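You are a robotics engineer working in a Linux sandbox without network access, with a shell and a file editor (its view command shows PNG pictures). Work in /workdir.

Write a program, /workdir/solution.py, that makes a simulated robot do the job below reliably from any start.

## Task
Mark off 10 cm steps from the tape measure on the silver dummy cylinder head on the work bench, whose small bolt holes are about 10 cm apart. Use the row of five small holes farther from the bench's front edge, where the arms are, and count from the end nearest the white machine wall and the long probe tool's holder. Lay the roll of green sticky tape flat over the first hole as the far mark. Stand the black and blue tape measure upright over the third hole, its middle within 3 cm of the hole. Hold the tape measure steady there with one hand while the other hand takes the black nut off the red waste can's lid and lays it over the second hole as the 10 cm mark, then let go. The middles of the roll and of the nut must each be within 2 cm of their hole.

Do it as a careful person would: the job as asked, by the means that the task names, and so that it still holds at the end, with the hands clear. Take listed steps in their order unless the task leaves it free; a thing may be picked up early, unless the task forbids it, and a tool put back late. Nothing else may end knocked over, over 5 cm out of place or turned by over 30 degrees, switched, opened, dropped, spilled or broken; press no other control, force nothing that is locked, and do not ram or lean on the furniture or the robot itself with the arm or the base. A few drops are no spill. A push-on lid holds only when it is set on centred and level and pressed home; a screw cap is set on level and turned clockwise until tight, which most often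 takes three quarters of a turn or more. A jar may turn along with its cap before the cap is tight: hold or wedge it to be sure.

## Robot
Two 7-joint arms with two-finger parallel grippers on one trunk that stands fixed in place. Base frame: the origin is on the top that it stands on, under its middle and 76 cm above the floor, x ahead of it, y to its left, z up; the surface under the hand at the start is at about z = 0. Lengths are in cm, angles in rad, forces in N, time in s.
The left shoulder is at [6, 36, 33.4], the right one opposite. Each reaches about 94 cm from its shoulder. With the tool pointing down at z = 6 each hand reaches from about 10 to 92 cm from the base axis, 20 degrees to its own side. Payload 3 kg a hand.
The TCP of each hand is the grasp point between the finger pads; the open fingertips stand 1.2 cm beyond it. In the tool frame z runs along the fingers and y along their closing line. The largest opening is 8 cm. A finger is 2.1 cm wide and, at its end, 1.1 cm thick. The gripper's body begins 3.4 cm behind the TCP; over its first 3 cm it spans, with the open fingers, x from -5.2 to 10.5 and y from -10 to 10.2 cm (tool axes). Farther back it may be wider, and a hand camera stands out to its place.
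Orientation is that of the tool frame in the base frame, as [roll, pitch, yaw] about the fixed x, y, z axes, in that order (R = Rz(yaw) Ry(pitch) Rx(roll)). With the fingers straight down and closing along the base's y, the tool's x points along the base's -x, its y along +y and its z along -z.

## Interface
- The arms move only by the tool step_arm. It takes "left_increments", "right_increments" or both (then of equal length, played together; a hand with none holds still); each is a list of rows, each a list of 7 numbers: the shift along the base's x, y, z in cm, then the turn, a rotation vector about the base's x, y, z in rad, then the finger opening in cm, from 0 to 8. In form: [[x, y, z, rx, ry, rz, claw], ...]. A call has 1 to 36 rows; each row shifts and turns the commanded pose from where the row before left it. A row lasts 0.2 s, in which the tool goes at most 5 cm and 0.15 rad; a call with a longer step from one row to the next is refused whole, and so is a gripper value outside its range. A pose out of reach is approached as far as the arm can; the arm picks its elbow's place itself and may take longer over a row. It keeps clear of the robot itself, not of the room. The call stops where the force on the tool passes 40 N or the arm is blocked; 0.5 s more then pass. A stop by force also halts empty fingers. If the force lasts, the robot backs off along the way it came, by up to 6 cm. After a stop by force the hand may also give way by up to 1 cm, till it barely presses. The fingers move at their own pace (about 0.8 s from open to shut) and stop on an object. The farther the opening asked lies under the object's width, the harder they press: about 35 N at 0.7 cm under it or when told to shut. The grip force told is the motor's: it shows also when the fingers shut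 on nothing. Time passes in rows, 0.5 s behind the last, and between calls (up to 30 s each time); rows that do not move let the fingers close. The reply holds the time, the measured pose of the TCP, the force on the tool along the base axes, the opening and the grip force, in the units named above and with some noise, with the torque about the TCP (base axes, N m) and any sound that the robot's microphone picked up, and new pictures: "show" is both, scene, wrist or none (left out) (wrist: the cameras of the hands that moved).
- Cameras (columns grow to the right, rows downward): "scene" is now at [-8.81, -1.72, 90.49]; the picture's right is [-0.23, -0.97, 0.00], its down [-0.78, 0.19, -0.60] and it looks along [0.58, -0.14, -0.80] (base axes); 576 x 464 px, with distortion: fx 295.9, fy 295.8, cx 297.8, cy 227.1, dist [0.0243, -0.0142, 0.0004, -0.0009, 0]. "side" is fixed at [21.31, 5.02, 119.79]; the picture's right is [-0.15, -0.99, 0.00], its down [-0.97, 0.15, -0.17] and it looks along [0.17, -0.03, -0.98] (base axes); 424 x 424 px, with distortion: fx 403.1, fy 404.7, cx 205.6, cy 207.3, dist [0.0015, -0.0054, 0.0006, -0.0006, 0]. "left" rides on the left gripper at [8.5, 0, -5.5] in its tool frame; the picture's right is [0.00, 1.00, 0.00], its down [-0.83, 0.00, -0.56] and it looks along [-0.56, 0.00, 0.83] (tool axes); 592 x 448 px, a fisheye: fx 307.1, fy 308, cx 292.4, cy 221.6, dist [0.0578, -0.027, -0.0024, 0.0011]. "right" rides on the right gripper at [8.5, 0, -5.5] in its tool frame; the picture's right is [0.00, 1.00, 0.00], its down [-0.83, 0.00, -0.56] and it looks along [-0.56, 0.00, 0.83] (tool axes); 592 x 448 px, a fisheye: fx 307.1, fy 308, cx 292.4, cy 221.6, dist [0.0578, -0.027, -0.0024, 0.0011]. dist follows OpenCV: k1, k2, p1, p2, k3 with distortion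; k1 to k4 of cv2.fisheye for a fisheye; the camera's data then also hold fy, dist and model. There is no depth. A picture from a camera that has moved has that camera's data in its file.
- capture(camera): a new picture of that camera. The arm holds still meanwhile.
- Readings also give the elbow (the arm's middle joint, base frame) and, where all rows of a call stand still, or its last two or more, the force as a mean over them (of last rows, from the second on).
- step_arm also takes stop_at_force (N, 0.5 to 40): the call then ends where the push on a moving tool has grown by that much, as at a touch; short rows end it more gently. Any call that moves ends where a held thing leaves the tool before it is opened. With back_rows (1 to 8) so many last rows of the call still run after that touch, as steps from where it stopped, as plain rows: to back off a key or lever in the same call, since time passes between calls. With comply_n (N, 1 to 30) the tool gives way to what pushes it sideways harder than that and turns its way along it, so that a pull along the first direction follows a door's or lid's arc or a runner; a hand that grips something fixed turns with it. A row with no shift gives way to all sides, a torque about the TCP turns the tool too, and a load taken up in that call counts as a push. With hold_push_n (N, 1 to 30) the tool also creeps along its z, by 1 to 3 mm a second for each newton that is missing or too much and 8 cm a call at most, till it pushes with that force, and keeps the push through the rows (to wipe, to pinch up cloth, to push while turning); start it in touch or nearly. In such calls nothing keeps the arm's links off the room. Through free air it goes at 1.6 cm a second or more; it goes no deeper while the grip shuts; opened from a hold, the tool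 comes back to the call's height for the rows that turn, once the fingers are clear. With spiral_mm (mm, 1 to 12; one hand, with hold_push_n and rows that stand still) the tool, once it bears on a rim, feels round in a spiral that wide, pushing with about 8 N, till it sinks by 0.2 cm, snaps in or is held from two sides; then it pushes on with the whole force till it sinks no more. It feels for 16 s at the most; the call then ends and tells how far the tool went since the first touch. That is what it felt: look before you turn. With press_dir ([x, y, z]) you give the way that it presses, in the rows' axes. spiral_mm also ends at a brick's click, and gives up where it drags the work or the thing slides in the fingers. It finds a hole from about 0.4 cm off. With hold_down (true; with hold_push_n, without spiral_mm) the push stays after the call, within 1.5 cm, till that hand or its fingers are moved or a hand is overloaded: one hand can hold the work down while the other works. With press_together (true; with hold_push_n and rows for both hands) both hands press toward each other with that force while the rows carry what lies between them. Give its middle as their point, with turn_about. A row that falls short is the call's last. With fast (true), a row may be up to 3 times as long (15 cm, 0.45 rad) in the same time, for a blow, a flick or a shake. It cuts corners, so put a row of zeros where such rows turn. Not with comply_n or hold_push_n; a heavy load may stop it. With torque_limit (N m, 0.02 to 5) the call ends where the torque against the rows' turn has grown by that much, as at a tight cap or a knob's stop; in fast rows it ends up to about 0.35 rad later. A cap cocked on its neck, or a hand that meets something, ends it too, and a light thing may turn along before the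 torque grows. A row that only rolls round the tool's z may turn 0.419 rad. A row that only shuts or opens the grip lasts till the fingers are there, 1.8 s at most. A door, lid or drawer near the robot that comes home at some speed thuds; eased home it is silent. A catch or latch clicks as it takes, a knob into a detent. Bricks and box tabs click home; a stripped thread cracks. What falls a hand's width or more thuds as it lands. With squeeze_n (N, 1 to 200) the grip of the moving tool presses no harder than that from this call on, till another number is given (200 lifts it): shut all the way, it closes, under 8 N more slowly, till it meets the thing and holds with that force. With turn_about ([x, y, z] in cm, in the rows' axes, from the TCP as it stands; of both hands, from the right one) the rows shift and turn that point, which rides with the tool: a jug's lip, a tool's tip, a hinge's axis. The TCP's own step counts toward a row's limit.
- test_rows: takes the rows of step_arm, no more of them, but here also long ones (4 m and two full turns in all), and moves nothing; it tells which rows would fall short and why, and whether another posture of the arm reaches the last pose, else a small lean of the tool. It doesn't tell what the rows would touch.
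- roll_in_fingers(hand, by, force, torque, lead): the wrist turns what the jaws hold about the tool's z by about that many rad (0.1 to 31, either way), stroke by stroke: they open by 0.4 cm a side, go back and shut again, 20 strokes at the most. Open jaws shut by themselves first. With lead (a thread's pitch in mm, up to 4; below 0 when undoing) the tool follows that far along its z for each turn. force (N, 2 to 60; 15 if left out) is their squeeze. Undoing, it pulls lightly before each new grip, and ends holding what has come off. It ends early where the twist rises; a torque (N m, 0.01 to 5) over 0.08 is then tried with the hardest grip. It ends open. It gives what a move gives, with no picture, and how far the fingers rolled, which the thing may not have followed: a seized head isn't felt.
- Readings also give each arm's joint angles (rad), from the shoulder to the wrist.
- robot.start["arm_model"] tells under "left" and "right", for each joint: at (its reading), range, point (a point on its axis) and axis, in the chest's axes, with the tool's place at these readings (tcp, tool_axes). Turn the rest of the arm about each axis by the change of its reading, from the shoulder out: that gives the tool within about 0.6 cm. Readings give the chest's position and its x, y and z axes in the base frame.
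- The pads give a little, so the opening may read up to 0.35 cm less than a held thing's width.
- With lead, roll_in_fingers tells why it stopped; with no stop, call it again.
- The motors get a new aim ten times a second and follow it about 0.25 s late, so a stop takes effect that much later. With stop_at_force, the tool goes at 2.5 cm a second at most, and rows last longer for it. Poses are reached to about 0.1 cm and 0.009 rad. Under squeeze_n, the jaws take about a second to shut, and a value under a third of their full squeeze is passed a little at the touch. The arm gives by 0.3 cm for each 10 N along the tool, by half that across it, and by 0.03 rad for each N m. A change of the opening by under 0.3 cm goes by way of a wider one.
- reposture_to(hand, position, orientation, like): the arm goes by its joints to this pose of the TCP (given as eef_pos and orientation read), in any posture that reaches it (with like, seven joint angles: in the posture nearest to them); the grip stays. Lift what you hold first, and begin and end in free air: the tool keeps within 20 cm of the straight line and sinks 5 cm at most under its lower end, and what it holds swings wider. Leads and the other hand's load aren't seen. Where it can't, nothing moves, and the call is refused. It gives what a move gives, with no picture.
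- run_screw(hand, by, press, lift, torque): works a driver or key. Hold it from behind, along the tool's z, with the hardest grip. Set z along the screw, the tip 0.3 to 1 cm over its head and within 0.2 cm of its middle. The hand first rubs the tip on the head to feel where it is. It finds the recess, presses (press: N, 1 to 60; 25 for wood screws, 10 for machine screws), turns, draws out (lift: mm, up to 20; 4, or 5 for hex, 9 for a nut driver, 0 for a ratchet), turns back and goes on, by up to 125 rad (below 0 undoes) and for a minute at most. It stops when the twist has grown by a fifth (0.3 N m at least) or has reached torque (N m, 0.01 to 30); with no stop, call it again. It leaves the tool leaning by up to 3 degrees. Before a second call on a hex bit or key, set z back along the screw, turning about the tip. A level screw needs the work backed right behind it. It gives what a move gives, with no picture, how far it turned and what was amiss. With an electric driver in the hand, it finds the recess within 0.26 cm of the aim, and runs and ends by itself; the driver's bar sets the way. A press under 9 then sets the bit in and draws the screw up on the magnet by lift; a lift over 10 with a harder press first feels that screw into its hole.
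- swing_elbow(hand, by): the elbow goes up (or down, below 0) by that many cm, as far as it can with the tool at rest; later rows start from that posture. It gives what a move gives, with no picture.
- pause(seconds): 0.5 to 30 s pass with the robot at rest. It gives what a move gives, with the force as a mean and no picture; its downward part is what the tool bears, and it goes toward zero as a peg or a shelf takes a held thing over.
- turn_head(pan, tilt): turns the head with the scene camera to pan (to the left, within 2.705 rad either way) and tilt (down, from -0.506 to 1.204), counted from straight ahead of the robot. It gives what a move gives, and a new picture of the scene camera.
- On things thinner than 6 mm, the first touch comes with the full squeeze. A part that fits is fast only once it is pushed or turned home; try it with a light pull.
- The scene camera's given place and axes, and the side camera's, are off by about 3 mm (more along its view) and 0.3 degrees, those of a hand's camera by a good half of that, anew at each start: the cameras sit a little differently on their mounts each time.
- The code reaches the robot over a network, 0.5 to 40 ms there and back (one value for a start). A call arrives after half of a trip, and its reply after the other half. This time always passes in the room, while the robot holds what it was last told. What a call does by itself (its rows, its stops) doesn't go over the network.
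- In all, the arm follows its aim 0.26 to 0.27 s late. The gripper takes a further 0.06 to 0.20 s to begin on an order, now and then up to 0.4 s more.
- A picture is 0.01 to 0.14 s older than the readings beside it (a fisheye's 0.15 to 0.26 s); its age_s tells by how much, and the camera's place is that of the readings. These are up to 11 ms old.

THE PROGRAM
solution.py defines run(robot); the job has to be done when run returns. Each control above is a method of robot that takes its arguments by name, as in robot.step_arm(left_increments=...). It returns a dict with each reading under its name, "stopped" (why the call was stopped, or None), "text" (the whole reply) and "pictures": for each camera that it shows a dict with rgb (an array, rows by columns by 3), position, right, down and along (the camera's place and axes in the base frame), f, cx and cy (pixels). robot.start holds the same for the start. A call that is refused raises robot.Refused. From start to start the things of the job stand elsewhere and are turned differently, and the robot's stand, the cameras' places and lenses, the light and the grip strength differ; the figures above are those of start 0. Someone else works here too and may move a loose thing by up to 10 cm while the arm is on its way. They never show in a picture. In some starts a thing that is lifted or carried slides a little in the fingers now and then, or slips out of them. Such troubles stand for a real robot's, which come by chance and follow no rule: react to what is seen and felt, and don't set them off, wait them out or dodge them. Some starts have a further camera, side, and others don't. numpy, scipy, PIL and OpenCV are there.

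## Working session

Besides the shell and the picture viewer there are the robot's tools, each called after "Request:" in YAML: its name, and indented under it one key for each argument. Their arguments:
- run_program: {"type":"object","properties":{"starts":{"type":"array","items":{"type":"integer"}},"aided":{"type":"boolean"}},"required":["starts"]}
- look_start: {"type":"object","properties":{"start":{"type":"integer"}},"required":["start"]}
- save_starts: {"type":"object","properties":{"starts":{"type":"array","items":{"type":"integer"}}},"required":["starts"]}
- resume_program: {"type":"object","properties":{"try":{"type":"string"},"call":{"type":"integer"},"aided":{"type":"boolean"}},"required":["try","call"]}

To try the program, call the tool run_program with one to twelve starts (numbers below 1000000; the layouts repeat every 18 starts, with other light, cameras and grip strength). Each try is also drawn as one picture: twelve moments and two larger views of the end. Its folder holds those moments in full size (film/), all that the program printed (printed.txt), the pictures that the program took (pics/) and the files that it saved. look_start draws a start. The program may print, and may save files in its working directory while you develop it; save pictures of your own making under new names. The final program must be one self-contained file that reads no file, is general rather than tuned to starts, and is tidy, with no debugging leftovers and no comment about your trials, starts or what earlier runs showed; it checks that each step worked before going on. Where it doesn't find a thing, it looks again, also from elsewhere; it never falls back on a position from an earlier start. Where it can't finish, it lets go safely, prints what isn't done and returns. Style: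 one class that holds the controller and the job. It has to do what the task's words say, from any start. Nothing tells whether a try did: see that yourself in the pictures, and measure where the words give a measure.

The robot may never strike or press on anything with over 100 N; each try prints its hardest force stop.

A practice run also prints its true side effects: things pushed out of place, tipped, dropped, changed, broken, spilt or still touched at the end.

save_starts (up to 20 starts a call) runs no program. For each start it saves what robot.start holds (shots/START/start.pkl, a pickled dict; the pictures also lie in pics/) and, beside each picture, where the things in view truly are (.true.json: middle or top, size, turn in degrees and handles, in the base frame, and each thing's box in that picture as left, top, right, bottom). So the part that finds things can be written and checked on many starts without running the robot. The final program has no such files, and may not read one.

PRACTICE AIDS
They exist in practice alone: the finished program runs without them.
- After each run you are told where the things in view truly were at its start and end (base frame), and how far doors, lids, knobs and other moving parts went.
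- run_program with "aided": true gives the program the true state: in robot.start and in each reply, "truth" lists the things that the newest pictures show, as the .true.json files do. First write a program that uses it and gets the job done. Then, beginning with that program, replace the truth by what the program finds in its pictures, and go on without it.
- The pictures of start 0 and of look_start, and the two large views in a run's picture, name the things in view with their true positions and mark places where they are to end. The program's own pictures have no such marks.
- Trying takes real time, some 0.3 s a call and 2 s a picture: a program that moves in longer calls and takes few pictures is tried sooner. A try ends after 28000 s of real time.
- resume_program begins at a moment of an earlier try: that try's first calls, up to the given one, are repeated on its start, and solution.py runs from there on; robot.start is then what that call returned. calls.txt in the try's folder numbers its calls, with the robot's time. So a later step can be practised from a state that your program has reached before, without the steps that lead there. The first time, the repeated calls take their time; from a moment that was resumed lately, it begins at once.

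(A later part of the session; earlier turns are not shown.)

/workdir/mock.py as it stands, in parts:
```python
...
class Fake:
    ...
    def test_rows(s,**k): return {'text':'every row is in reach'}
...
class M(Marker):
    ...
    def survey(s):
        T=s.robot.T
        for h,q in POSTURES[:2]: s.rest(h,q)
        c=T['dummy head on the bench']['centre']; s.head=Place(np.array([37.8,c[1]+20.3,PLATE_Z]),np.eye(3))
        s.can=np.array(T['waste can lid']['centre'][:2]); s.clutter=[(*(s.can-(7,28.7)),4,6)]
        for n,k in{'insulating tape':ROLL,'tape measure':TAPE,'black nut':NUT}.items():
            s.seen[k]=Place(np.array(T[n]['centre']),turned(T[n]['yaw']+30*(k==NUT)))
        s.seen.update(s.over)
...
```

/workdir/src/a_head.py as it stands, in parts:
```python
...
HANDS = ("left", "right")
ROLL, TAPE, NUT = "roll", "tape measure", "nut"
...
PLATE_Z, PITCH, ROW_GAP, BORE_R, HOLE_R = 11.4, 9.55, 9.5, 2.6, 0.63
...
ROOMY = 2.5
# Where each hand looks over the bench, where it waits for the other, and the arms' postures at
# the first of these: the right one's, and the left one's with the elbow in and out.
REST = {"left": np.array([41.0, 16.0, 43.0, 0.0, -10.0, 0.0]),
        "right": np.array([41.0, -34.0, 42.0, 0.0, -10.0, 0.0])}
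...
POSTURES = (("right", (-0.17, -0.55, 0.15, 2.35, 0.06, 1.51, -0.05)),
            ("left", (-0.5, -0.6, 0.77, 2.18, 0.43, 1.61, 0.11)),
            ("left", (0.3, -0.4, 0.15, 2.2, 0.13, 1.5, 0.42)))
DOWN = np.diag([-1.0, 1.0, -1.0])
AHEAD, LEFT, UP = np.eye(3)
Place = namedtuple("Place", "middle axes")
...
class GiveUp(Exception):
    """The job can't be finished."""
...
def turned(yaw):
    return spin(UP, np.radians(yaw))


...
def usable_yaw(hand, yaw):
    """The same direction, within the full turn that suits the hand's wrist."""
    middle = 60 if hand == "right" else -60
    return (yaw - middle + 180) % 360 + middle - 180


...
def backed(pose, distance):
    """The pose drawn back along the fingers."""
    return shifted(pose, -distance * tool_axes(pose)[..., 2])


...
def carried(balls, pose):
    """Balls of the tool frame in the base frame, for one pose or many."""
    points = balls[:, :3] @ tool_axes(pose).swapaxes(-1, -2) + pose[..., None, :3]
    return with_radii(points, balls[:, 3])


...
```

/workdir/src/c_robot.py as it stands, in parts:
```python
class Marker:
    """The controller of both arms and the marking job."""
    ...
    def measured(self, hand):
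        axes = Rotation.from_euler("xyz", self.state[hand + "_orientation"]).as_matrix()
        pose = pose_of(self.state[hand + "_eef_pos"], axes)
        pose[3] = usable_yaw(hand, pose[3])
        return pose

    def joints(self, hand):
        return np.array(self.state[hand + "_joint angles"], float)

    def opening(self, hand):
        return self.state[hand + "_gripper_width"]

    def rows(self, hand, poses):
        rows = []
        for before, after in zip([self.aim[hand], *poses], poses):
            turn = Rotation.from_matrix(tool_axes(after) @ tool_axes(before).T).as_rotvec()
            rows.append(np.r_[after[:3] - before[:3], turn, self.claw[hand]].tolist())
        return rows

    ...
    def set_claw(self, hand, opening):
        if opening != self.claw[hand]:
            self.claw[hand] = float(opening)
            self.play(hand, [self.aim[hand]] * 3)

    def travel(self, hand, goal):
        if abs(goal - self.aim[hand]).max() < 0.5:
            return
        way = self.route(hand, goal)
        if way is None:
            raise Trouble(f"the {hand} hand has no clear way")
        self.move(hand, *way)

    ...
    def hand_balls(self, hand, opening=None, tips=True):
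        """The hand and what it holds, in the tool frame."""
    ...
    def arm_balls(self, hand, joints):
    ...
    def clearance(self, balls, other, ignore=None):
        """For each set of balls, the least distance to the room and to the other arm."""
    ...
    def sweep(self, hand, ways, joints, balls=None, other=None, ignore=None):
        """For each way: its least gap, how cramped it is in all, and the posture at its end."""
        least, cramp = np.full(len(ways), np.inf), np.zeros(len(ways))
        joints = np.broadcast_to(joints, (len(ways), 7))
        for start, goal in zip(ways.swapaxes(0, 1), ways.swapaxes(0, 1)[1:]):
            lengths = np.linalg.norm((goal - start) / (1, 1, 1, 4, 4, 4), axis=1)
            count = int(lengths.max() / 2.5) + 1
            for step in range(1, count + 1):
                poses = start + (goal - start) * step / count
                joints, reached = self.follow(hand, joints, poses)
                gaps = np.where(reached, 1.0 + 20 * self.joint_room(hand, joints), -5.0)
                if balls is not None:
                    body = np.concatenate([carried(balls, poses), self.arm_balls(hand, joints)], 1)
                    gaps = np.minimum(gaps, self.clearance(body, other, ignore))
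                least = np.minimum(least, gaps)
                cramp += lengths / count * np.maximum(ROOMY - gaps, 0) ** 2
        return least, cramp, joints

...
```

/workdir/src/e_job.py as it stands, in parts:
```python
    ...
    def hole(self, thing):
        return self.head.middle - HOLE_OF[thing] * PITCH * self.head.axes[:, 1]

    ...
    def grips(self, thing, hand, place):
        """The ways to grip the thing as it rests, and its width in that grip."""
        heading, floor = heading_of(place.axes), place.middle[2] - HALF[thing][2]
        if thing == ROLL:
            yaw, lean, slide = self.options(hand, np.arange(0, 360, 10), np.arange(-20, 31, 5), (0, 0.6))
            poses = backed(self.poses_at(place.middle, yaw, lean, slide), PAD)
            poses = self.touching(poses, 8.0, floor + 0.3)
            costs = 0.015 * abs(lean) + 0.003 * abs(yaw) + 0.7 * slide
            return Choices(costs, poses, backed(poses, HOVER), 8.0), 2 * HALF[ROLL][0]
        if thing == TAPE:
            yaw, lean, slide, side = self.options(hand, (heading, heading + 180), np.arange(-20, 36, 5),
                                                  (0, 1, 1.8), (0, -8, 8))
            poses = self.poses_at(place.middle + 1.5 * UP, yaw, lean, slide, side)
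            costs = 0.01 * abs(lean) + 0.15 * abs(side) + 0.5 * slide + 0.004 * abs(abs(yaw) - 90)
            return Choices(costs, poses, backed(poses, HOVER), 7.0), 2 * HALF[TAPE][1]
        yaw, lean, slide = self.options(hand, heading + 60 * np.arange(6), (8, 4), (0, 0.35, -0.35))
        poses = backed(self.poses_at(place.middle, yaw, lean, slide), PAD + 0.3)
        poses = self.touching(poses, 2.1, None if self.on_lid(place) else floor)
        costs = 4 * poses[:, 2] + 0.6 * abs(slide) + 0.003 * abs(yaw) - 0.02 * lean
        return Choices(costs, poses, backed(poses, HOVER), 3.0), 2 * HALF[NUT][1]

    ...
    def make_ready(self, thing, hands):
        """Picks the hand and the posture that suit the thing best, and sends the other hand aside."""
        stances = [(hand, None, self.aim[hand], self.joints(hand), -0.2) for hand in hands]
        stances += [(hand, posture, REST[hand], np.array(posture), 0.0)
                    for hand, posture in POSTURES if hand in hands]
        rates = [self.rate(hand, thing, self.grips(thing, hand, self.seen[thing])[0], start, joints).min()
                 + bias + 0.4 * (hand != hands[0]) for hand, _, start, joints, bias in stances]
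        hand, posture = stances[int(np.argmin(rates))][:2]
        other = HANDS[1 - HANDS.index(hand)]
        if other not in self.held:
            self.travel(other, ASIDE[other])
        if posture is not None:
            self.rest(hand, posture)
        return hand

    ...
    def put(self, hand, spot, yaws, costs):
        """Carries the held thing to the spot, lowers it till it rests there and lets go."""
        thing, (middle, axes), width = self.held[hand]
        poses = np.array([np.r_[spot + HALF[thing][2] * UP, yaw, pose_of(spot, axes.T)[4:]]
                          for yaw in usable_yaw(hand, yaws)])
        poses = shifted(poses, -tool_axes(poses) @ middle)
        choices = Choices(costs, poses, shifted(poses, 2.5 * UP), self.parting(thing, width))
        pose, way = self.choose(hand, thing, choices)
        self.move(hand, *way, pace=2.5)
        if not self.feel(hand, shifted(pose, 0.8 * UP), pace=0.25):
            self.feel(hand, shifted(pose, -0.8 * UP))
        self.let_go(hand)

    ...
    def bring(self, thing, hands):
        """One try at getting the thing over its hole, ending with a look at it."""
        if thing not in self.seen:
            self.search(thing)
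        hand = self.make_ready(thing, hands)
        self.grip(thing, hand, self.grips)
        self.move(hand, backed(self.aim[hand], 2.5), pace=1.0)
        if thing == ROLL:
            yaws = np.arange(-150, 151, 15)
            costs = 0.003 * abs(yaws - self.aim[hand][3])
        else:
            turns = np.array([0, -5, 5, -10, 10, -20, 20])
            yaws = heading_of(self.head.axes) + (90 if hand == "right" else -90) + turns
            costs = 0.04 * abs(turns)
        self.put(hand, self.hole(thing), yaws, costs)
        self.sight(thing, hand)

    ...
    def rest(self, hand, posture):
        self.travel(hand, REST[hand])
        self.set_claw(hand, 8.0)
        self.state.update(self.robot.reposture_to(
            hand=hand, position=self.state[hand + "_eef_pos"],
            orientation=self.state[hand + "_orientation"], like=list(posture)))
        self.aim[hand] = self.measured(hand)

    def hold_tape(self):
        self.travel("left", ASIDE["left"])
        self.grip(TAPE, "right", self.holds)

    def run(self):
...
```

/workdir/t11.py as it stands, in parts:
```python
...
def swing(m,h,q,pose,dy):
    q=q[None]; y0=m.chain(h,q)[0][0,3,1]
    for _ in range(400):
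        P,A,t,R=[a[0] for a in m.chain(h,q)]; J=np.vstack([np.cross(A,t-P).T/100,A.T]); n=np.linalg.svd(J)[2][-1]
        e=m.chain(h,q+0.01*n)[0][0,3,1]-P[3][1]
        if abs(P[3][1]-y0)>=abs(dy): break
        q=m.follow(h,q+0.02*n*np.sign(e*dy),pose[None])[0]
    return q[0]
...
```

```bash
cd /workdir && python3 - <<'E'
s=open('/workdir/src/c_robot.py').read()
s=s.replace('''            for step in range(1, count + 1):
''','''            for step in range(count + 1):
''').replace("cramp += lengths / count * np.maximum","cramp += lengths / count * (1 if 0 < step < count else 0.5) * np.maximum")
open('/workdir/src/c_robot.py','w').write(s)
s=open('/workdir/src/e_job.py').read()
s=s.replace("np.arange(-20, 31, 5), (0, 0.6)","np.arange(-20, 26, 5), (0, 0.6)").replace("yaws = np.arange(-150, 151, 15)","yaws = usable_yaw(hand, np.arange(0, 360, 15))").replace("for yaw in usable_yaw(hand, yaws)])","for yaw in yaws])")
open('/workdir/src/e_job.py','w').write(s)
E
cat > t13.py <<'E'
from t11 import *
for i in (0,2):
  f=Fake(i); m=M(f); f.m=m; m.out=[]; m.survey(); m.seen={}
  h2,h3=m.hole(NUT),m.hole(TAPE)
  print('start',i)
  for rdy in (-6,0,4):
    qr=swing(m,'right',m.joints('right'),REST['right'],rdy)
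    for rl,ry in ((15,90),(22,90),(18,100),(18,75)):
      pr=np.r_[h3+(0,-0.8,4.8),ry,rl,0]
      g,_,j=m.sweep('right',np.array([[REST['right'],backed(pr,9),pr]]),qr)
      other=np.vstack([carried(m.hand_balls('right',3.2),pr),m.arm_balls('right',j)[0]])
      out=[]
      for ldy in (0,5,10):
        ql=swing(m,'left',m.joints('left'),REST['left'],ldy); o=[]
        for ll in (8,15):
          pl=np.array([np.r_[h2+1.4*UP,y,ll,0] for y in (-105,-90,-75)]); nut=np.r_[m.can+(1,-1),30,-35,ll,0]
          _,_,j2=m.sweep('left',np.stack(np.broadcast_arrays(REST['left'],nut,backed(pl,9)),1),ql)
          g2=m.sweep('left',np.stack([backed(pl,9),pl],1),j2,m.hand_balls('left',3.2,tips=False),other)[0]
          o.append('/'.join('%.1f'%x for x in g2))
        out.append(f'L{ldy}: '+' '.join(o))
      print(f'R{rdy} lean{rl} yaw{ry} q4 {j[0,3]:.2f} room {m.clearance(other,None):.1f}',' | '.join(out))
E
OMP_NUM_THREADS=1 python3 t13.py
```

```text
start 0
R-6 lean15 yaw90 q4 2.97 room 3.4 L0: 2.0/2.2/2.0 2.3/2.2/1.9 | L5: 2.0/2.2/2.0 2.3/2.2/2.0 | L10: 2.0/2.2/2.0 2.3/2.2/2.0
R-6 lean22 yaw90 q4 2.97 room 3.4 L0: 2.8/2.5/2.1 2.3/2.2/1.9 | L5: 2.8/2.5/2.1 2.3/2.2/2.0 | L10: 2.8/2.5/2.1 2.3/2.2/2.0
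R-6 lean18 yaw100 q4 2.94 room 3.4 L0: 2.2/2.4/2.1 2.3/2.2/1.9 | L5: 2.2/2.4/2.1 2.3/2.2/2.0 | L10: 2.2/2.4/2.1 2.3/2.2/2.0
R-6 lean18 yaw75 q4 3.02 room 3.4 L0: 2.2/2.3/2.1 2.3/2.2/1.9 | L5: 2.2/2.3/2.1 2.3/2.2/2.0 | L10: 2.2/2.3/2.1 2.3/2.2/2.0
R0 lean15 yaw90 q4 2.97 room 3.4 L0: 2.0/1.9/1.2 2.3/2.2/1.9 | L5: 2.0/1.9/1.2 2.3/2.2/2.0 | L10: 2.0/1.9/1.2 2.3/2.2/2.0
R0 lean22 yaw90 q4 2.97 room 3.4 L0: 2.8/2.5/2.1 2.3/2.2/1.9 | L5: 2.8/2.5/2.1 2.3/2.2/2.0 | L10: 2.8/2.5/2.1 2.3/2.2/2.0
R0 lean18 yaw100 q4 2.94 room 3.4 L0: 2.1/1.8/1.3 2.3/2.2/1.9 | L5: 2.1/1.8/1.3 2.3/2.2/2.0 | L10: 2.1/1.8/1.3 2.3/2.2/2.0
R0 lean18 yaw75 q4 3.02 room 3.4 L0: 2.2/2.3/1.9 2.3/2.2/1.9 | L5: 2.2/2.3/1.9 2.3/2.2/2.0 | L10: 2.2/2.3/1.9 2.3/2.2/2.0
R4 lean15 yaw90 q4 2.96 room 3.4 L0: 0.9/0.4/-0.1 2.3/2.2/1.9 | L5: 0.9/0.4/-0.1 2.3/2.2/2.0 | L10: 0.9/0.4/-0.1 1.9/2.2/2.0
R4 lean22 yaw90 q4 2.95 room 3.4 L0: 1.8/1.5/1.1 2.3/2.2/1.9 | L5: 1.8/1.5/1.1 2.3/2.2/2.0 | L10: 1.8/1.5/1.1 2.3/2.2/2.0
R4 lean18 yaw100 q4 2.93 room 3.4 L0: 0.9/0.6/0.2 2.3/2.2/1.9 | L5: 0.9/0.6/0.2 2.3/2.2/2.0 | L10: 0.9/0.6/0.2 2.3/2.2/2.0
R4 lean18 yaw75 q4 3.01 room 3.4 L0: 1.4/1.0/0.4 2.3/2.2/1.9 | L5: 1.4/1.0/0.4 2.3/2.2/2.0 | L10: 1.4/1.0/0.4 1.9/2.2/2.0
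start 2
R-6 lean15 yaw90 q4 2.94 room 3.4 L0: 2.0/2.2/2.0 2.3/2.2/2.0 | L5: 2.0/2.2/2.0 2.3/2.2/2.0 | L10: 2.0/2.2/2.0 1.7/2.2/2.0
R-6 lean22 yaw90 q4 2.96 room 3.4 L0: 2.8/2.5/2.1 2.3/2.2/2.0 | L5: 2.8/2.5/2.1 2.3/2.2/2.0 | L10: 2.8/2.5/2.1 2.3/2.2/2.0
R-6 lean18 yaw100 q4 2.91 room 3.4 L0: 2.2/2.4/2.1 2.3/2.2/2.0 | L5: 2.2/2.4/2.1 2.3/2.2/2.0 | L10: 2.2/2.4/2.1 2.3/2.2/2.0
R-6 lean18 yaw75 q4 2.99 room 3.4 L0: 2.2/2.3/2.1 2.3/2.2/2.0 | L5: 2.2/2.3/2.1 2.3/2.2/2.0 | L10: 2.2/2.3/2.1 2.0/2.2/2.0
R0 lean15 yaw90 q4 2.92 room 3.4 L0: 2.0/2.2/2.0 2.3/2.2/2.0 | L5: 2.0/2.2/2.0 2.0/2.2/2.0 | L10: 0.6/1.5/2.0 -0.2/1.4/2.0
R0 lean22 yaw90 q4 2.93 room 3.4 L0: 2.8/2.5/2.1 2.3/2.2/2.0 | L5: 2.8/2.5/2.1 2.3/2.2/2.0 | L10: 2.3/2.5/2.1 1.6/2.2/2.0
R0 lean18 yaw100 q4 2.89 room 3.4 L0: 2.2/2.4/2.1 2.3/2.2/2.0 | L5: 2.2/2.4/2.1 2.3/2.2/2.0 | L10: 1.7/2.4/2.1 0.9/2.2/2.0
R0 lean18 yaw75 q4 2.97 room 3.4 L0: 2.2/2.3/2.1 2.3/2.2/2.0 | L5: 2.0/2.3/2.1 1.9/2.2/2.0 | L10: 0.5/1.4/2.1 -0.4/1.2/2.0
R4 lean15 yaw90 q4 2.91 room 3.4 L0: 2.0/2.2/1.6 2.3/2.2/2.0 | L5: 1.4/2.2/1.6 1.3/2.2/2.0 | L10: -0.0/1.0/1.6 -0.7/1.0/2.0
R4 lean22 yaw90 q4 2.91 room 3.4 L0: 2.8/2.5/2.1 2.3/2.2/2.0 | L5: 2.8/2.5/2.1 2.3/2.2/2.0 | L10: 2.0/2.5/2.1 1.4/2.2/2.0
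R4 lean18 yaw100 q4 2.88 room 3.4 L0: 2.2/2.0/1.5 2.3/2.2/2.0 | L5: 2.2/2.0/1.5 2.3/2.2/2.0 | L10: 1.3/2.0/1.5 0.6/2.2/2.0
R4 lean18 yaw75 q4 2.95 room 3.4 L0: 2.2/2.3/1.9 2.3/2.2/2.0 | L5: 1.3/2.1/1.9 1.2/2.2/2.0 | L10: -0.2/0.8/1.7 -1.0/0.7/2.0
```

```bash
cd /workdir && python3 - <<'E'
s=open('/workdir/src/a_head.py').read()
i=s.index('# Where each hand looks'); j=s.index('DOWN = np.diag')
s=s[:i]+'''# Where each hand looks over the bench, its arm's postures there, and where it waits for the other.
REST = {"left": np.array([41.0, 16.0, 43.0, 0.0, -10.0, 0.0]),
        "right": np.array([41.0, -34.0, 42.0, 0.0, -10.0, 0.0])}
ELBOW_IN = {"left": (-0.5, -0.6, 0.77, 2.18, 0.43, 1.61, 0.11),
            "right": (-0.17, -0.55, 0.15, 2.35, 0.06, 1.51, -0.05)}
ELBOW_OUT = {"left": (0.3, -0.4, 0.15, 2.2, 0.13, 1.5, 0.42),
             "right": (0.45, -0.57, -0.33, 2.34, -0.17, 1.52, 0.21)}
ASIDE = {"left": np.array([42.0, 27.0, 55.0, 0.0, -10.0, 0.0]),
         "right": np.array([42.0, -45.0, 52.0, 0.0, -10.0, 0.0])}
'''+s[j:]
open('/workdir/src/a_head.py','w').write(s)
s=open('/workdir/src/e_job.py').read()
s=s.replace("for hand, posture in POSTURES if hand in hands]","for hand in hands for posture in (ELBOW_IN[hand], ELBOW_OUT[hand])]")
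s=s.replace('''        self.travel("left", ASIDE["left"])
''','''        self.travel("left", ASIDE["left"])
        self.rest("right", ELBOW_OUT["right"])
''')
open('/workdir/src/e_job.py','w').write(s)
s=open('/workdir/mock.py').read()
s=s.replace("for h,q in POSTURES[:2]: s.rest(h,q)","for h in HANDS: s.rest(h,ELBOW_IN[h])")
open('/workdir/mock.py','w').write(s)
E
export OMP_NUM_THREADS=1; (python3 mock.py 0 1 2 3 4 5 6 7 8 > m1.txt 2>&1 &  python3 mock.py 9 10 11 12 13 14 15 16 17 > m2.txt 2>&1; wait); cat m1.txt m2.txt
```

```text
0 | roll r[100, 0, 0] 2.8/2.6 1s ->[150, 0, 0] top19 1.9/2.6 1s | tape r[90, 0, 0] 2.6/0.8 1s ->[90, 0, 0] top19 0.8/2.7 4s | tape r[90, 18, 0] 4.2/2.6 0s | nut l[-35, 8, 0] 2.1/1.7 1s z27.56 ->[-90, 8, 0] top34 2.5/1.9 1s T17 least 0.8
1 | roll l[0, 25, 0] 1.9/0.8 1s ->[-180, 25, 0] top35 0.7/2.6 4s | tape r[90, 0, 0] 6.3/3.9 1s ->[90, 0, 0] top19 2.5/2.5 0s | tape r[90, 18, 0] 4.2/2.6 0s | nut l[-35, 8, 0] 5.0/1.7 0s z27.56 ->[-90, 8, 0] top34 2.5/1.9 1s T16 least 0.8
2 | roll r[0, 25, 0] 2.8/1.7 1s ->[0, 25, 0] top20 1.4/1.7 2s | tape r[90, 0, 0] 3.3/4.9 1s ->[90, 0, 0] top19 2.5/4.4 0s | tape r[90, 18, 0] 3.9/2.8 0s | nut l[-35, 8, 0] 2.1/1.7 1s z27.56 ->[-90, 8, 0] top34 2.5/1.9 0s T12 least 1.6
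3 | roll r[-20, 0, 0] 2.3/2.3 1s ->[-15, 0, 0] top21 2.3/3.1 1s | tape r[90, 0, 0] 2.5/2.2 1s ->[90, 0, 0] top19 1.7/3.4 0s | tape r[90, 18, 0] 3.8/2.4 0s | nut l[-35, 8, 0] 3.5/1.7 0s z27.56 ->[-90, 8, 0] top34 2.5/1.9 1s T12 least 1.6
4 | roll r[-20, 20, 0] 3.9/1.0 1s ->[0, 20, 0] top20 1.3/2.6 1s | tape r[90, 0, 0] 2.8/4.8 1s ->[90, 0, 0] top19 2.5/4.4 0s | tape r[90, 18, 0] 3.9/2.8 0s | nut l[-35, 8, 0] 3.9/1.7 0s z27.56 ->[-90, 8, 0] top34 2.5/1.9 1s T12 least 1.0
5 | roll r[90, 0, 0] 2.9/2.9 1s ->[150, 0, 0] top19 2.4/2.6 0s | tape r[90, 0, 0] 3.7/5.2 1s ->[90, 0, 0] top19 2.5/3.6 0s | tape r[90, 18, 0] 3.8/2.5 0s | nut l[-35, 8, 0] 5.5/1.7 1s z27.56 ->[-90, 8, 0] top34 2.5/1.9 1s T13 least 1.6
6 | roll r[-30, 0, 0] 2.4/2.4 1s ->[-30, 0, 0] top19 1.5/2.6 0s | tape r[90, 0, 0] 3.9/4.8 1s ->[90, 0, 0] top19 2.5/3.5 0s | tape r[90, 18, 0] 3.8/2.5 0s | nut l[-35, 8, 0] 6.3/1.7 0s z27.56 ->[-90, 8, 0] top34 2.5/1.9 0s T12 least 1.6
7 | roll r[90, 0, 0] 3.7/1.8 1s ->[15, 0, 0] top19 1.7/3.0 0s | tape r[90, 0, 0] 4.4/4.7 1s ->[90, 0, 0] top19 2.5/3.3 0s | tape r[90, 18, 0] 3.8/2.5 0s | nut l[-35, 8, 0] 4.2/1.7 0s z27.56 ->[-90, 8, 0] top34 2.5/1.9 0s T12 least 1.6
8 | roll l[0, 25, 0] 4.0/1.0 1s ->[-195, 25, 0] top35 1.0/2.3 4s | tape r[90, 0, 0] 6.1/3.4 1s ->[90, 0, 0] top19 2.1/3.3 0s | tape r[90, 18, 0] 3.8/2.5 0s | nut l[-35, 8, 0] 1.8/1.7 0s z27.56 ->[-90, 8, 0] top34 2.0/1.9 1s T16 least 1.0
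9 | roll r[-30, 0, 0] 3.8/2.8 1s ->[-30, 0, 0] top19 1.7/2.6 0s | tape r[90, 0, 0] 5.1/4.5 1s ->[90, 0, 0] top19 1.3/3.4 1s | tape r[90, 18, 0] 3.8/2.4 1s | nut l[-35, 8, 0] 5.0/1.7 0s z27.56 ->[-90, 8, 0] top34 2.5/1.9 1s T16 least 1.6
10 | roll r[-20, -5, 0] 2.0/1.3 1s ->[-15, -5, 0] top21 1.5/3.1 1s | tape r[90, 0, 0] 3.7/4.7 1s ->[90, 0, 0] top19 2.5/4.7 0s | tape r[90, 18, 0] 3.9/2.8 0s | nut l[-35, 8, 0] 4.8/1.7 0s z27.56 ->[-90, 8, 0] top34 2.5/1.9 1s T13 least 1.3
11 | roll r[-40, 5, 0] 2.7/2.2 1s ->[-30, 5, 0] top19 1.7/2.8 0s | tape r[90, 0, 0] 4.0/1.5 1s ->[90, 0, 0] top19 1.5/3.3 0s | tape r[90, 18, 0] 3.8/2.5 0s | nut l[-35, 8, 0] 5.7/1.7 0s z27.56 ->[-90, 8, 0] top34 2.5/1.9 0s T13 least 1.5
12 | roll r[0, 0, 0] 2.8/2.8 1s ->[0, 0, 0] top19 1.7/3.1 0s | tape r[90, 0, 0] 4.4/4.9 1s ->[90, 0, 0] top19 2.5/4.6 0s | tape r[90, 18, 0] 3.9/2.8 0s | nut l[-35, 8, 0] 4.2/1.7 0s z27.56 ->[-90, 8, 0] top34 2.5/1.9 1s T13 least 1.6
13 | roll r[100, 5, 0] 3.8/2.6 1s ->[15, 5, 0] top19 2.4/3.1 1s | tape r[90, 0, 0] 3.0/3.0 1s ->[90, 0, 0] top19 2.5/3.4 0s | tape r[90, 18, 0] 3.8/2.5 0s | nut l[-35, 8, 0] 2.1/1.7 0s z27.56 ->[-90, 8, 0] top34 2.5/1.9 1s T13 least 1.6
14 | roll r[-20, -5, 0] 2.2/2.2 1s ->[-15, -5, 0] top19 1.5/3.1 1s | tape r[90, 0, 0] 4.4/2.2 1s ->[90, 0, 0] top19 1.7/3.4 0s | tape r[90, 18, 0] 3.8/2.4 1s | nut l[-35, 8, 0] 6.3/1.7 0s z27.56 ->[-90, 8, 0] top34 2.5/1.9 1s T13 least 1.6
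15 | roll r[40, -15, 0] 2.5/2.1 1s ->[15, -15, 0] top20 1.5/2.5 0s | tape r[90, 0, 0] 4.2/5.3 1s ->[90, 0, 0] top19 2.5/2.7 0s | tape r[90, 18, 0] 4.2/2.6 0s | nut l[-35, 8, 0] 6.0/1.7 0s z27.56 ->[-90, 8, 0] top34 2.5/1.9 1s T12 least 1.6
16 | roll r[0, 25, 0] 2.8/1.6 1s ->[0, 25, 0] top20 1.4/1.7 1s | tape r[90, 0, 0] 2.9/4.7 1s ->[90, 0, 0] top19 2.5/3.3 0s | tape r[90, 18, 0] 3.8/2.5 0s | nut l[-35, 8, 0] 4.8/1.7 0s z27.56 ->[-90, 8, 0] top34 2.5/1.9 1s T12 least 1.6
17 | roll r[110, 0, 0] 2.9/1.5 1s ->[150, 0, 0] top19 1.6/2.6 0s | tape r[90, 0, 0] 5.6/3.3 1s ->[90, 0, 0] top19 -0.0/2.7 3s | tape r[90, 18, 0] 4.2/2.6 0s | nut l[-35, 8, 0] 5.1/1.7 0s z27.56 ->[-90, 8, 0] top34 2.5/1.9 1s T15 least 1.5
```

```bash
cd /workdir && cat > src/z_aided.py <<'E'


NAMES={'insulating tape':ROLL,'tape measure':TAPE,'black nut':NUT}
LOG=open('log.txt','w')
def log(*a): print(*a,file=LOG,flush=True)
class Aided(Marker):
    n=0; last={}
    def snap(s,cam):
        import pickle
        o=s.robot.capture(camera=cam)
        T=o['truth']; T=T['things'] if isinstance(T,dict) else T
        T={t['name']:t for t in T}
        s.n+=1
        pickle.dump(dict(cam=cam,pic=o['pictures'][cam],truth=T,held=dict((h,v[0]) for h,v in s.held.items()),opening={h:s.opening(h) for h in HANDS},aim={h:s.measured(h) for h in HANDS}),open(f'snap{s.n:03d}.pkl','wb'))
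        for n,t in T.items():
            if n in NAMES:
                v=(t['centre'],t['yaw'],t['tilt'])
                if s.last.get(n)!=v: log('   truth',s.n,cam,n,v,t['size'],t['foot_top_z'],'t',s.state['t']); s.last[n]=v
        return T
    def take(s,T,things):
        for n,t in T.items():
            if NAMES.get(n) in things:
                k=NAMES[n]; old=s.seen.get(k); s.seen[k]=Place(np.array(t['centre']),turned(t['yaw']+(30 if k==NUT else 0)))
                if old is not None and np.linalg.norm(old.middle-t['centre'])>0.5: print('moved',k,np.round(old.middle,1).tolist(),'->',t['centre'],t['yaw'],t['tilt'],'t',s.state['t'])
                if 35<t['tilt']<150: print('tilted',k,t['centre'],t['yaw'],t['tilt']); raise GiveUp('tilted')
    def survey(s):
        T={}
        for h in HANDS: s.rest(h,ELBOW_IN[h])
        for c in('left','right'): T.update(s.snap(c))
        if 'dummy head on the bench' not in T or 'waste can lid' not in T: T.update(s.snap('scene'))
        c=T['dummy head on the bench']['centre']; s.head=Place(np.array([37.7,c[1]+20.3,PLATE_Z]),np.eye(3))
        s.can=np.array(T['waste can lid']['centre'][:2])
        s.clutter=[(*(s.can-(7,28.7)),4,6)]
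        s.take(T,NAMES.values())
    def sight(s,thing,hand):
        T=s.snap(hand)
        if not any(NAMES.get(n)==thing for n in T): s.seen.pop(thing,None)
        s.take(T,[thing]); return s.seen.get(thing)
    def search(s,thing):
        for h in HANDS:
            if h not in s.held:
                s.set_claw(h,8); s.travel(h,REST[h]); s.take(s.snap(h),[thing])
        if thing not in s.seen: s.take(s.snap('scene'),[thing])
        if thing not in s.seen: raise GiveUp('lost')
        print('found',thing,s.seen[thing].middle)
    def choose(s,hand,thing,ch):
        p,w=Marker.choose(s,hand,thing,ch); log(' choose',hand,thing,np.round(p,2).tolist(),np.round(w).tolist()); return p,w
    def in_reach(s,hand,way):
        r=Marker.in_reach(s,hand,way)
        if not r: log(' not in reach',s.robot.test_rows(**{hand+'_increments':s.rows(hand,way)})['text']); print('NIR',hand)
        return r
    def play(s,hand,poses,**k):
        try: r=Marker.play(s,hand,poses,**k)
        finally:
            st=s.state; notes=[l for l in st['text'].split('\n') if any(w in l for w in('leant','sound','hardest','heard','slid','short','thud'))]
            log(f"  t{st['t']} {hand} {np.round(s.measured(hand),2).tolist()} w{s.opening(hand)} g{st[hand+'_grip_force']} F{st[hand+'_ft_force']} M{st[hand+'_torque']} q {np.round(s.joints(hand),1).tolist()}",(st['stopped'] or '')[:210],notes)
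            if notes: print('t',st['t'],str(notes)[:150])
        return r
def run(robot):
    m=Aided(robot)
    try: m.run()
    except (GiveUp,Trouble) as e: print('GIVEUP',e)
    print('END',m.state['t'],{k:np.round(v.middle,1).tolist() for k,v in m.seen.items()})
E
cat > mk.sh <<'E'
#!/bin/bash
# mk.sh aided|dev|final
cd /workdir
case $1 in
 aided) cat src/a_head.py src/c_robot.py src/e_job.py src/z_aided.py > solution.py;;
esac
python3 -c "import ast;ast.parse(open('solution.py').read())"
E
chmod +x mk.sh; ./mk.sh aided
```

```text
(no output)
```

Request:
run_program:
  starts: [0,1]
  aided: true

```text
start 0: the program ran to its end; ended at 185 s after 89 calls; force stops 0; side effects: none; picture: runs/007_start0/film.png
truly, at the start (base frame, cm): insulating tape middle [46.1, 14.3, 1.0], turned -45.0 degrees; dummy head on the bench middle [33.0, -31.7, 8.3], turned -90.0 degrees; tape measure middle [55.8, -15.9, 3.3], turned -90.0 degrees; black nut middle [46.1, 31.4, 26.4], turned -65.0 degrees; waste can lid middle [45.0, 32.7, 27.5], turned to -0.0 degrees (shut 0.0, open 98.0); red waste can middle [45.0, 33.2, 13.7], turned -90.0 degrees; probe tool slide switch middle [21.8, 9.7, 25.6], slid to 0.0 (shut 0.0, open 1.2); probe tool zero button middle [21.8, 5.3, 25.6], slid to -0.0 (shut 0.0, open 0.4); multi-probe tool middle [23.1, 18.5, 21.4], turned -90.0 degrees; right seat foot middle [22.0, 4.1, 13.0], slid to -0.0 (shut 0.0, open 0.3); steel oil pot middle [38.0, 4.0, 3.0], turned -90.0 degrees
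truly, at the end (base frame, cm): insulating tape middle [37.8, -11.4, 12.4], turned 4.0 degrees; dummy head on the bench middle [33.0, -31.7, 8.3], turned -90.0 degrees; tape measure middle [37.8, -30.5, 14.7], turned -89.0 degrees; black nut middle [37.7, -21.0, 11.8], turned -91.0 degrees; waste can lid middle [45.0, 32.7, 27.5], turned to -0.0 degrees (shut 0.0, open 98.0); probe tool slide switch middle [21.8, 9.7, 25.6], slid to 0.0 (shut 0.0, open 1.2); probe tool zero button middle [21.8, 5.3, 25.6], slid to -0.0 (shut 0.0, open 0.4); multi-probe tool middle [23.1, 18.5, 21.4], turned -90.0 degrees; red waste can middle [45.0, 33.2, 13.7], turned -90.0 degrees; third probe middle [22.0, 18.5, 8.5], slid to -0.0 (shut 0.0, open 1.4); fourth probe middle [22.0, 8.9, 8.5], slid to -0.0 (shut 0.0, open 1.4); second probe middle [22.0, 28.1, 8.5], slid to -0.0 (shut 0.0, open 1.4); sponge middle [33.0, 14.0, 1.6]; setting bar middle [48.0, -28.0, 0.8], turned -89.0 degrees; steel oil pot middle [38.0, 4.0, 3.0], turned -90.0 degrees; fifth probe middle [22.0, -0.7, 8.5], slid to -0.0 (shut 0.0, open 1.4)
truly, parts that move: waste can lid turns from 0 (shut) to 98 (open) degrees: -0 at the start, -0 to -0 on the way, -0 at the end; probe tool slide switch slides from 0 (shut) to 12 (open) mm: 0 at the start, 0 to 0 on the way, 0 at the end; probe tool zero button slides from 0 (shut) to 4 (open) mm: -0 at the start, -0 to -0 on the way, -0 at the end; right seat foot slides from 0 (shut) to 3 (open) mm: -0 at the start, -0 to -0 on the way, -0 at the end; third probe slides from 0 (shut) to 14 (open) mm: -0 at the start, -0 to -0 on the way, -0 at the end; fourth probe slides from 0 (shut) to 14 (open) mm: -0 at the start, -0 to -0 on the way, -0 at the end; second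 probe slides from 0 (shut) to 14 (open) mm: -0 at the start, -0 to -0 on the way, -0 at the end; fifth probe slides from 0 (shut) to 14 (open) mm: -0 at the start, -0 to -0 on the way, -0 at the end
moved tape measure [37.7, -30.5, 15.2] -> [37.7, -30.5, 14.7] -89.0 1 t 92.8
END 185.3 {'roll': [37.8, -11.4, 12.4], 'nut': [37.7, -21.0, 11.8], 'tape measure': [37.8, -30.5, 14.7]}

start 1: the program ran to its end; ended at 214 s after 94 calls; force stops 0; side effects: none; picture: runs/007_start1/film.png
truly, at the start (base frame, cm): insulating tape middle [59.4, -1.2, 1.0], turned 159.0 degrees; dummy head on the bench middle [33.0, -31.7, 8.3], turned -90.0 degrees; tape measure middle [58.9, -19.3, 3.3], turned -90.0 degrees; black nut middle [48.1, 28.5, 26.4], turned -65.0 degrees; probe tool zero button middle [21.8, 5.3, 25.6], slid to -0.0 (shut 0.0, open 0.4); probe tool slide switch middle [21.8, 9.7, 25.6], slid to 0.0 (shut 0.0, open 1.2); waste can lid middle [47.0, 29.8, 27.5], turned to -0.0 degrees (shut 0.0, open 98.0); multi-probe tool middle [23.1, 18.5, 21.4], turned -90.0 degrees; setting bar middle [50.0, -30.9, 0.8], turned -89.0 degrees; silver nut middle [57.0, -53.9, 0.8], turned -90.0 degrees; head bolt middle [40.0, -61.8, 7.7], turned 2.0 degrees
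truly, at the end (base frame, cm): insulating tape middle [37.8, -11.4, 12.4], turned -21.0 degrees; dummy head on the bench middle [33.0, -31.7, 8.3], turned -90.0 degrees; tape measure middle [37.7, -30.4, 14.7], turned -90.0 degrees; black nut middle [37.7, -21.0, 11.8], turned -121.0 degrees; waste can lid middle [47.0, 29.8, 27.5], turned to -0.0 degrees (shut 0.0, open 98.0); probe tool slide switch middle [21.8, 9.7, 25.6], slid to 0.0 (shut 0.0, open 1.2); probe tool zero button middle [21.8, 5.3, 25.6], slid to -0.0 (shut 0.0, open 0.4); multi-probe tool middle [23.1, 18.5, 21.4], turned -90.0 degrees; red waste can middle [47.0, 30.3, 13.7], turned -90.0 degrees; third probe middle [22.0, 18.5, 8.5], slid to -0.0 (shut 0.0, open 1.4); fourth probe middle [22.0, 8.9, 8.5], slid to -0.0 (shut 0.0, open 1.4); second probe middle [22.0, 28.1, 8.5], slid to -0.0 (shut 0.0, open 1.4); sponge middle [35.0, 11.1, 1.6]; setting bar middle [50.0, -30.9, 0.8], turned -89.0 degrees; head bolt middle [40.0, -61.8, 7.7], turned 2.0 degrees; steel oil pot middle [40.0, 1.1, 3.0], turned -90.0 degrees
truly, parts that move: probe tool zero button slides from 0 (shut) to 4 (open) mm: -0 at the start, -0 to -0 on the way, -0 at the end; probe tool slide switch slides from 0 (shut) to 12 (open) mm: 0 at the start, 0 to 0 on the way, 0 at the end; waste can lid turns from 0 (shut) to 98 (open) degrees: -0 at the start, -0 to -0 on the way, -0 at the end; third probe slides from 0 (shut) to 14 (open) mm: -0 at the start, -0 to -0 on the way, -0 at the end; fourth probe slides from 0 (shut) to 14 (open) mm: -0 at the start, -0 to -0 on the way, -0 at the end; second probe slides from 0 (shut) to 14 (open) mm: -0 at the start, -0 to -0 on the way, -0 at the end; fifth probe slides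 from 0 (shut) to 14 (open) mm: -0 at the start, -0 to -0 on the way, -0 at the end; right seat foot slides from 0 (shut) to 3 (open) mm: -0 at the start, -0 to -0 on the way, -0 at the end
END 213.8 {'roll': [37.8, -11.4, 12.4], 'nut': [37.7, -21.0, 11.8], 'tape measure': [37.7, -30.4, 14.7]}
```

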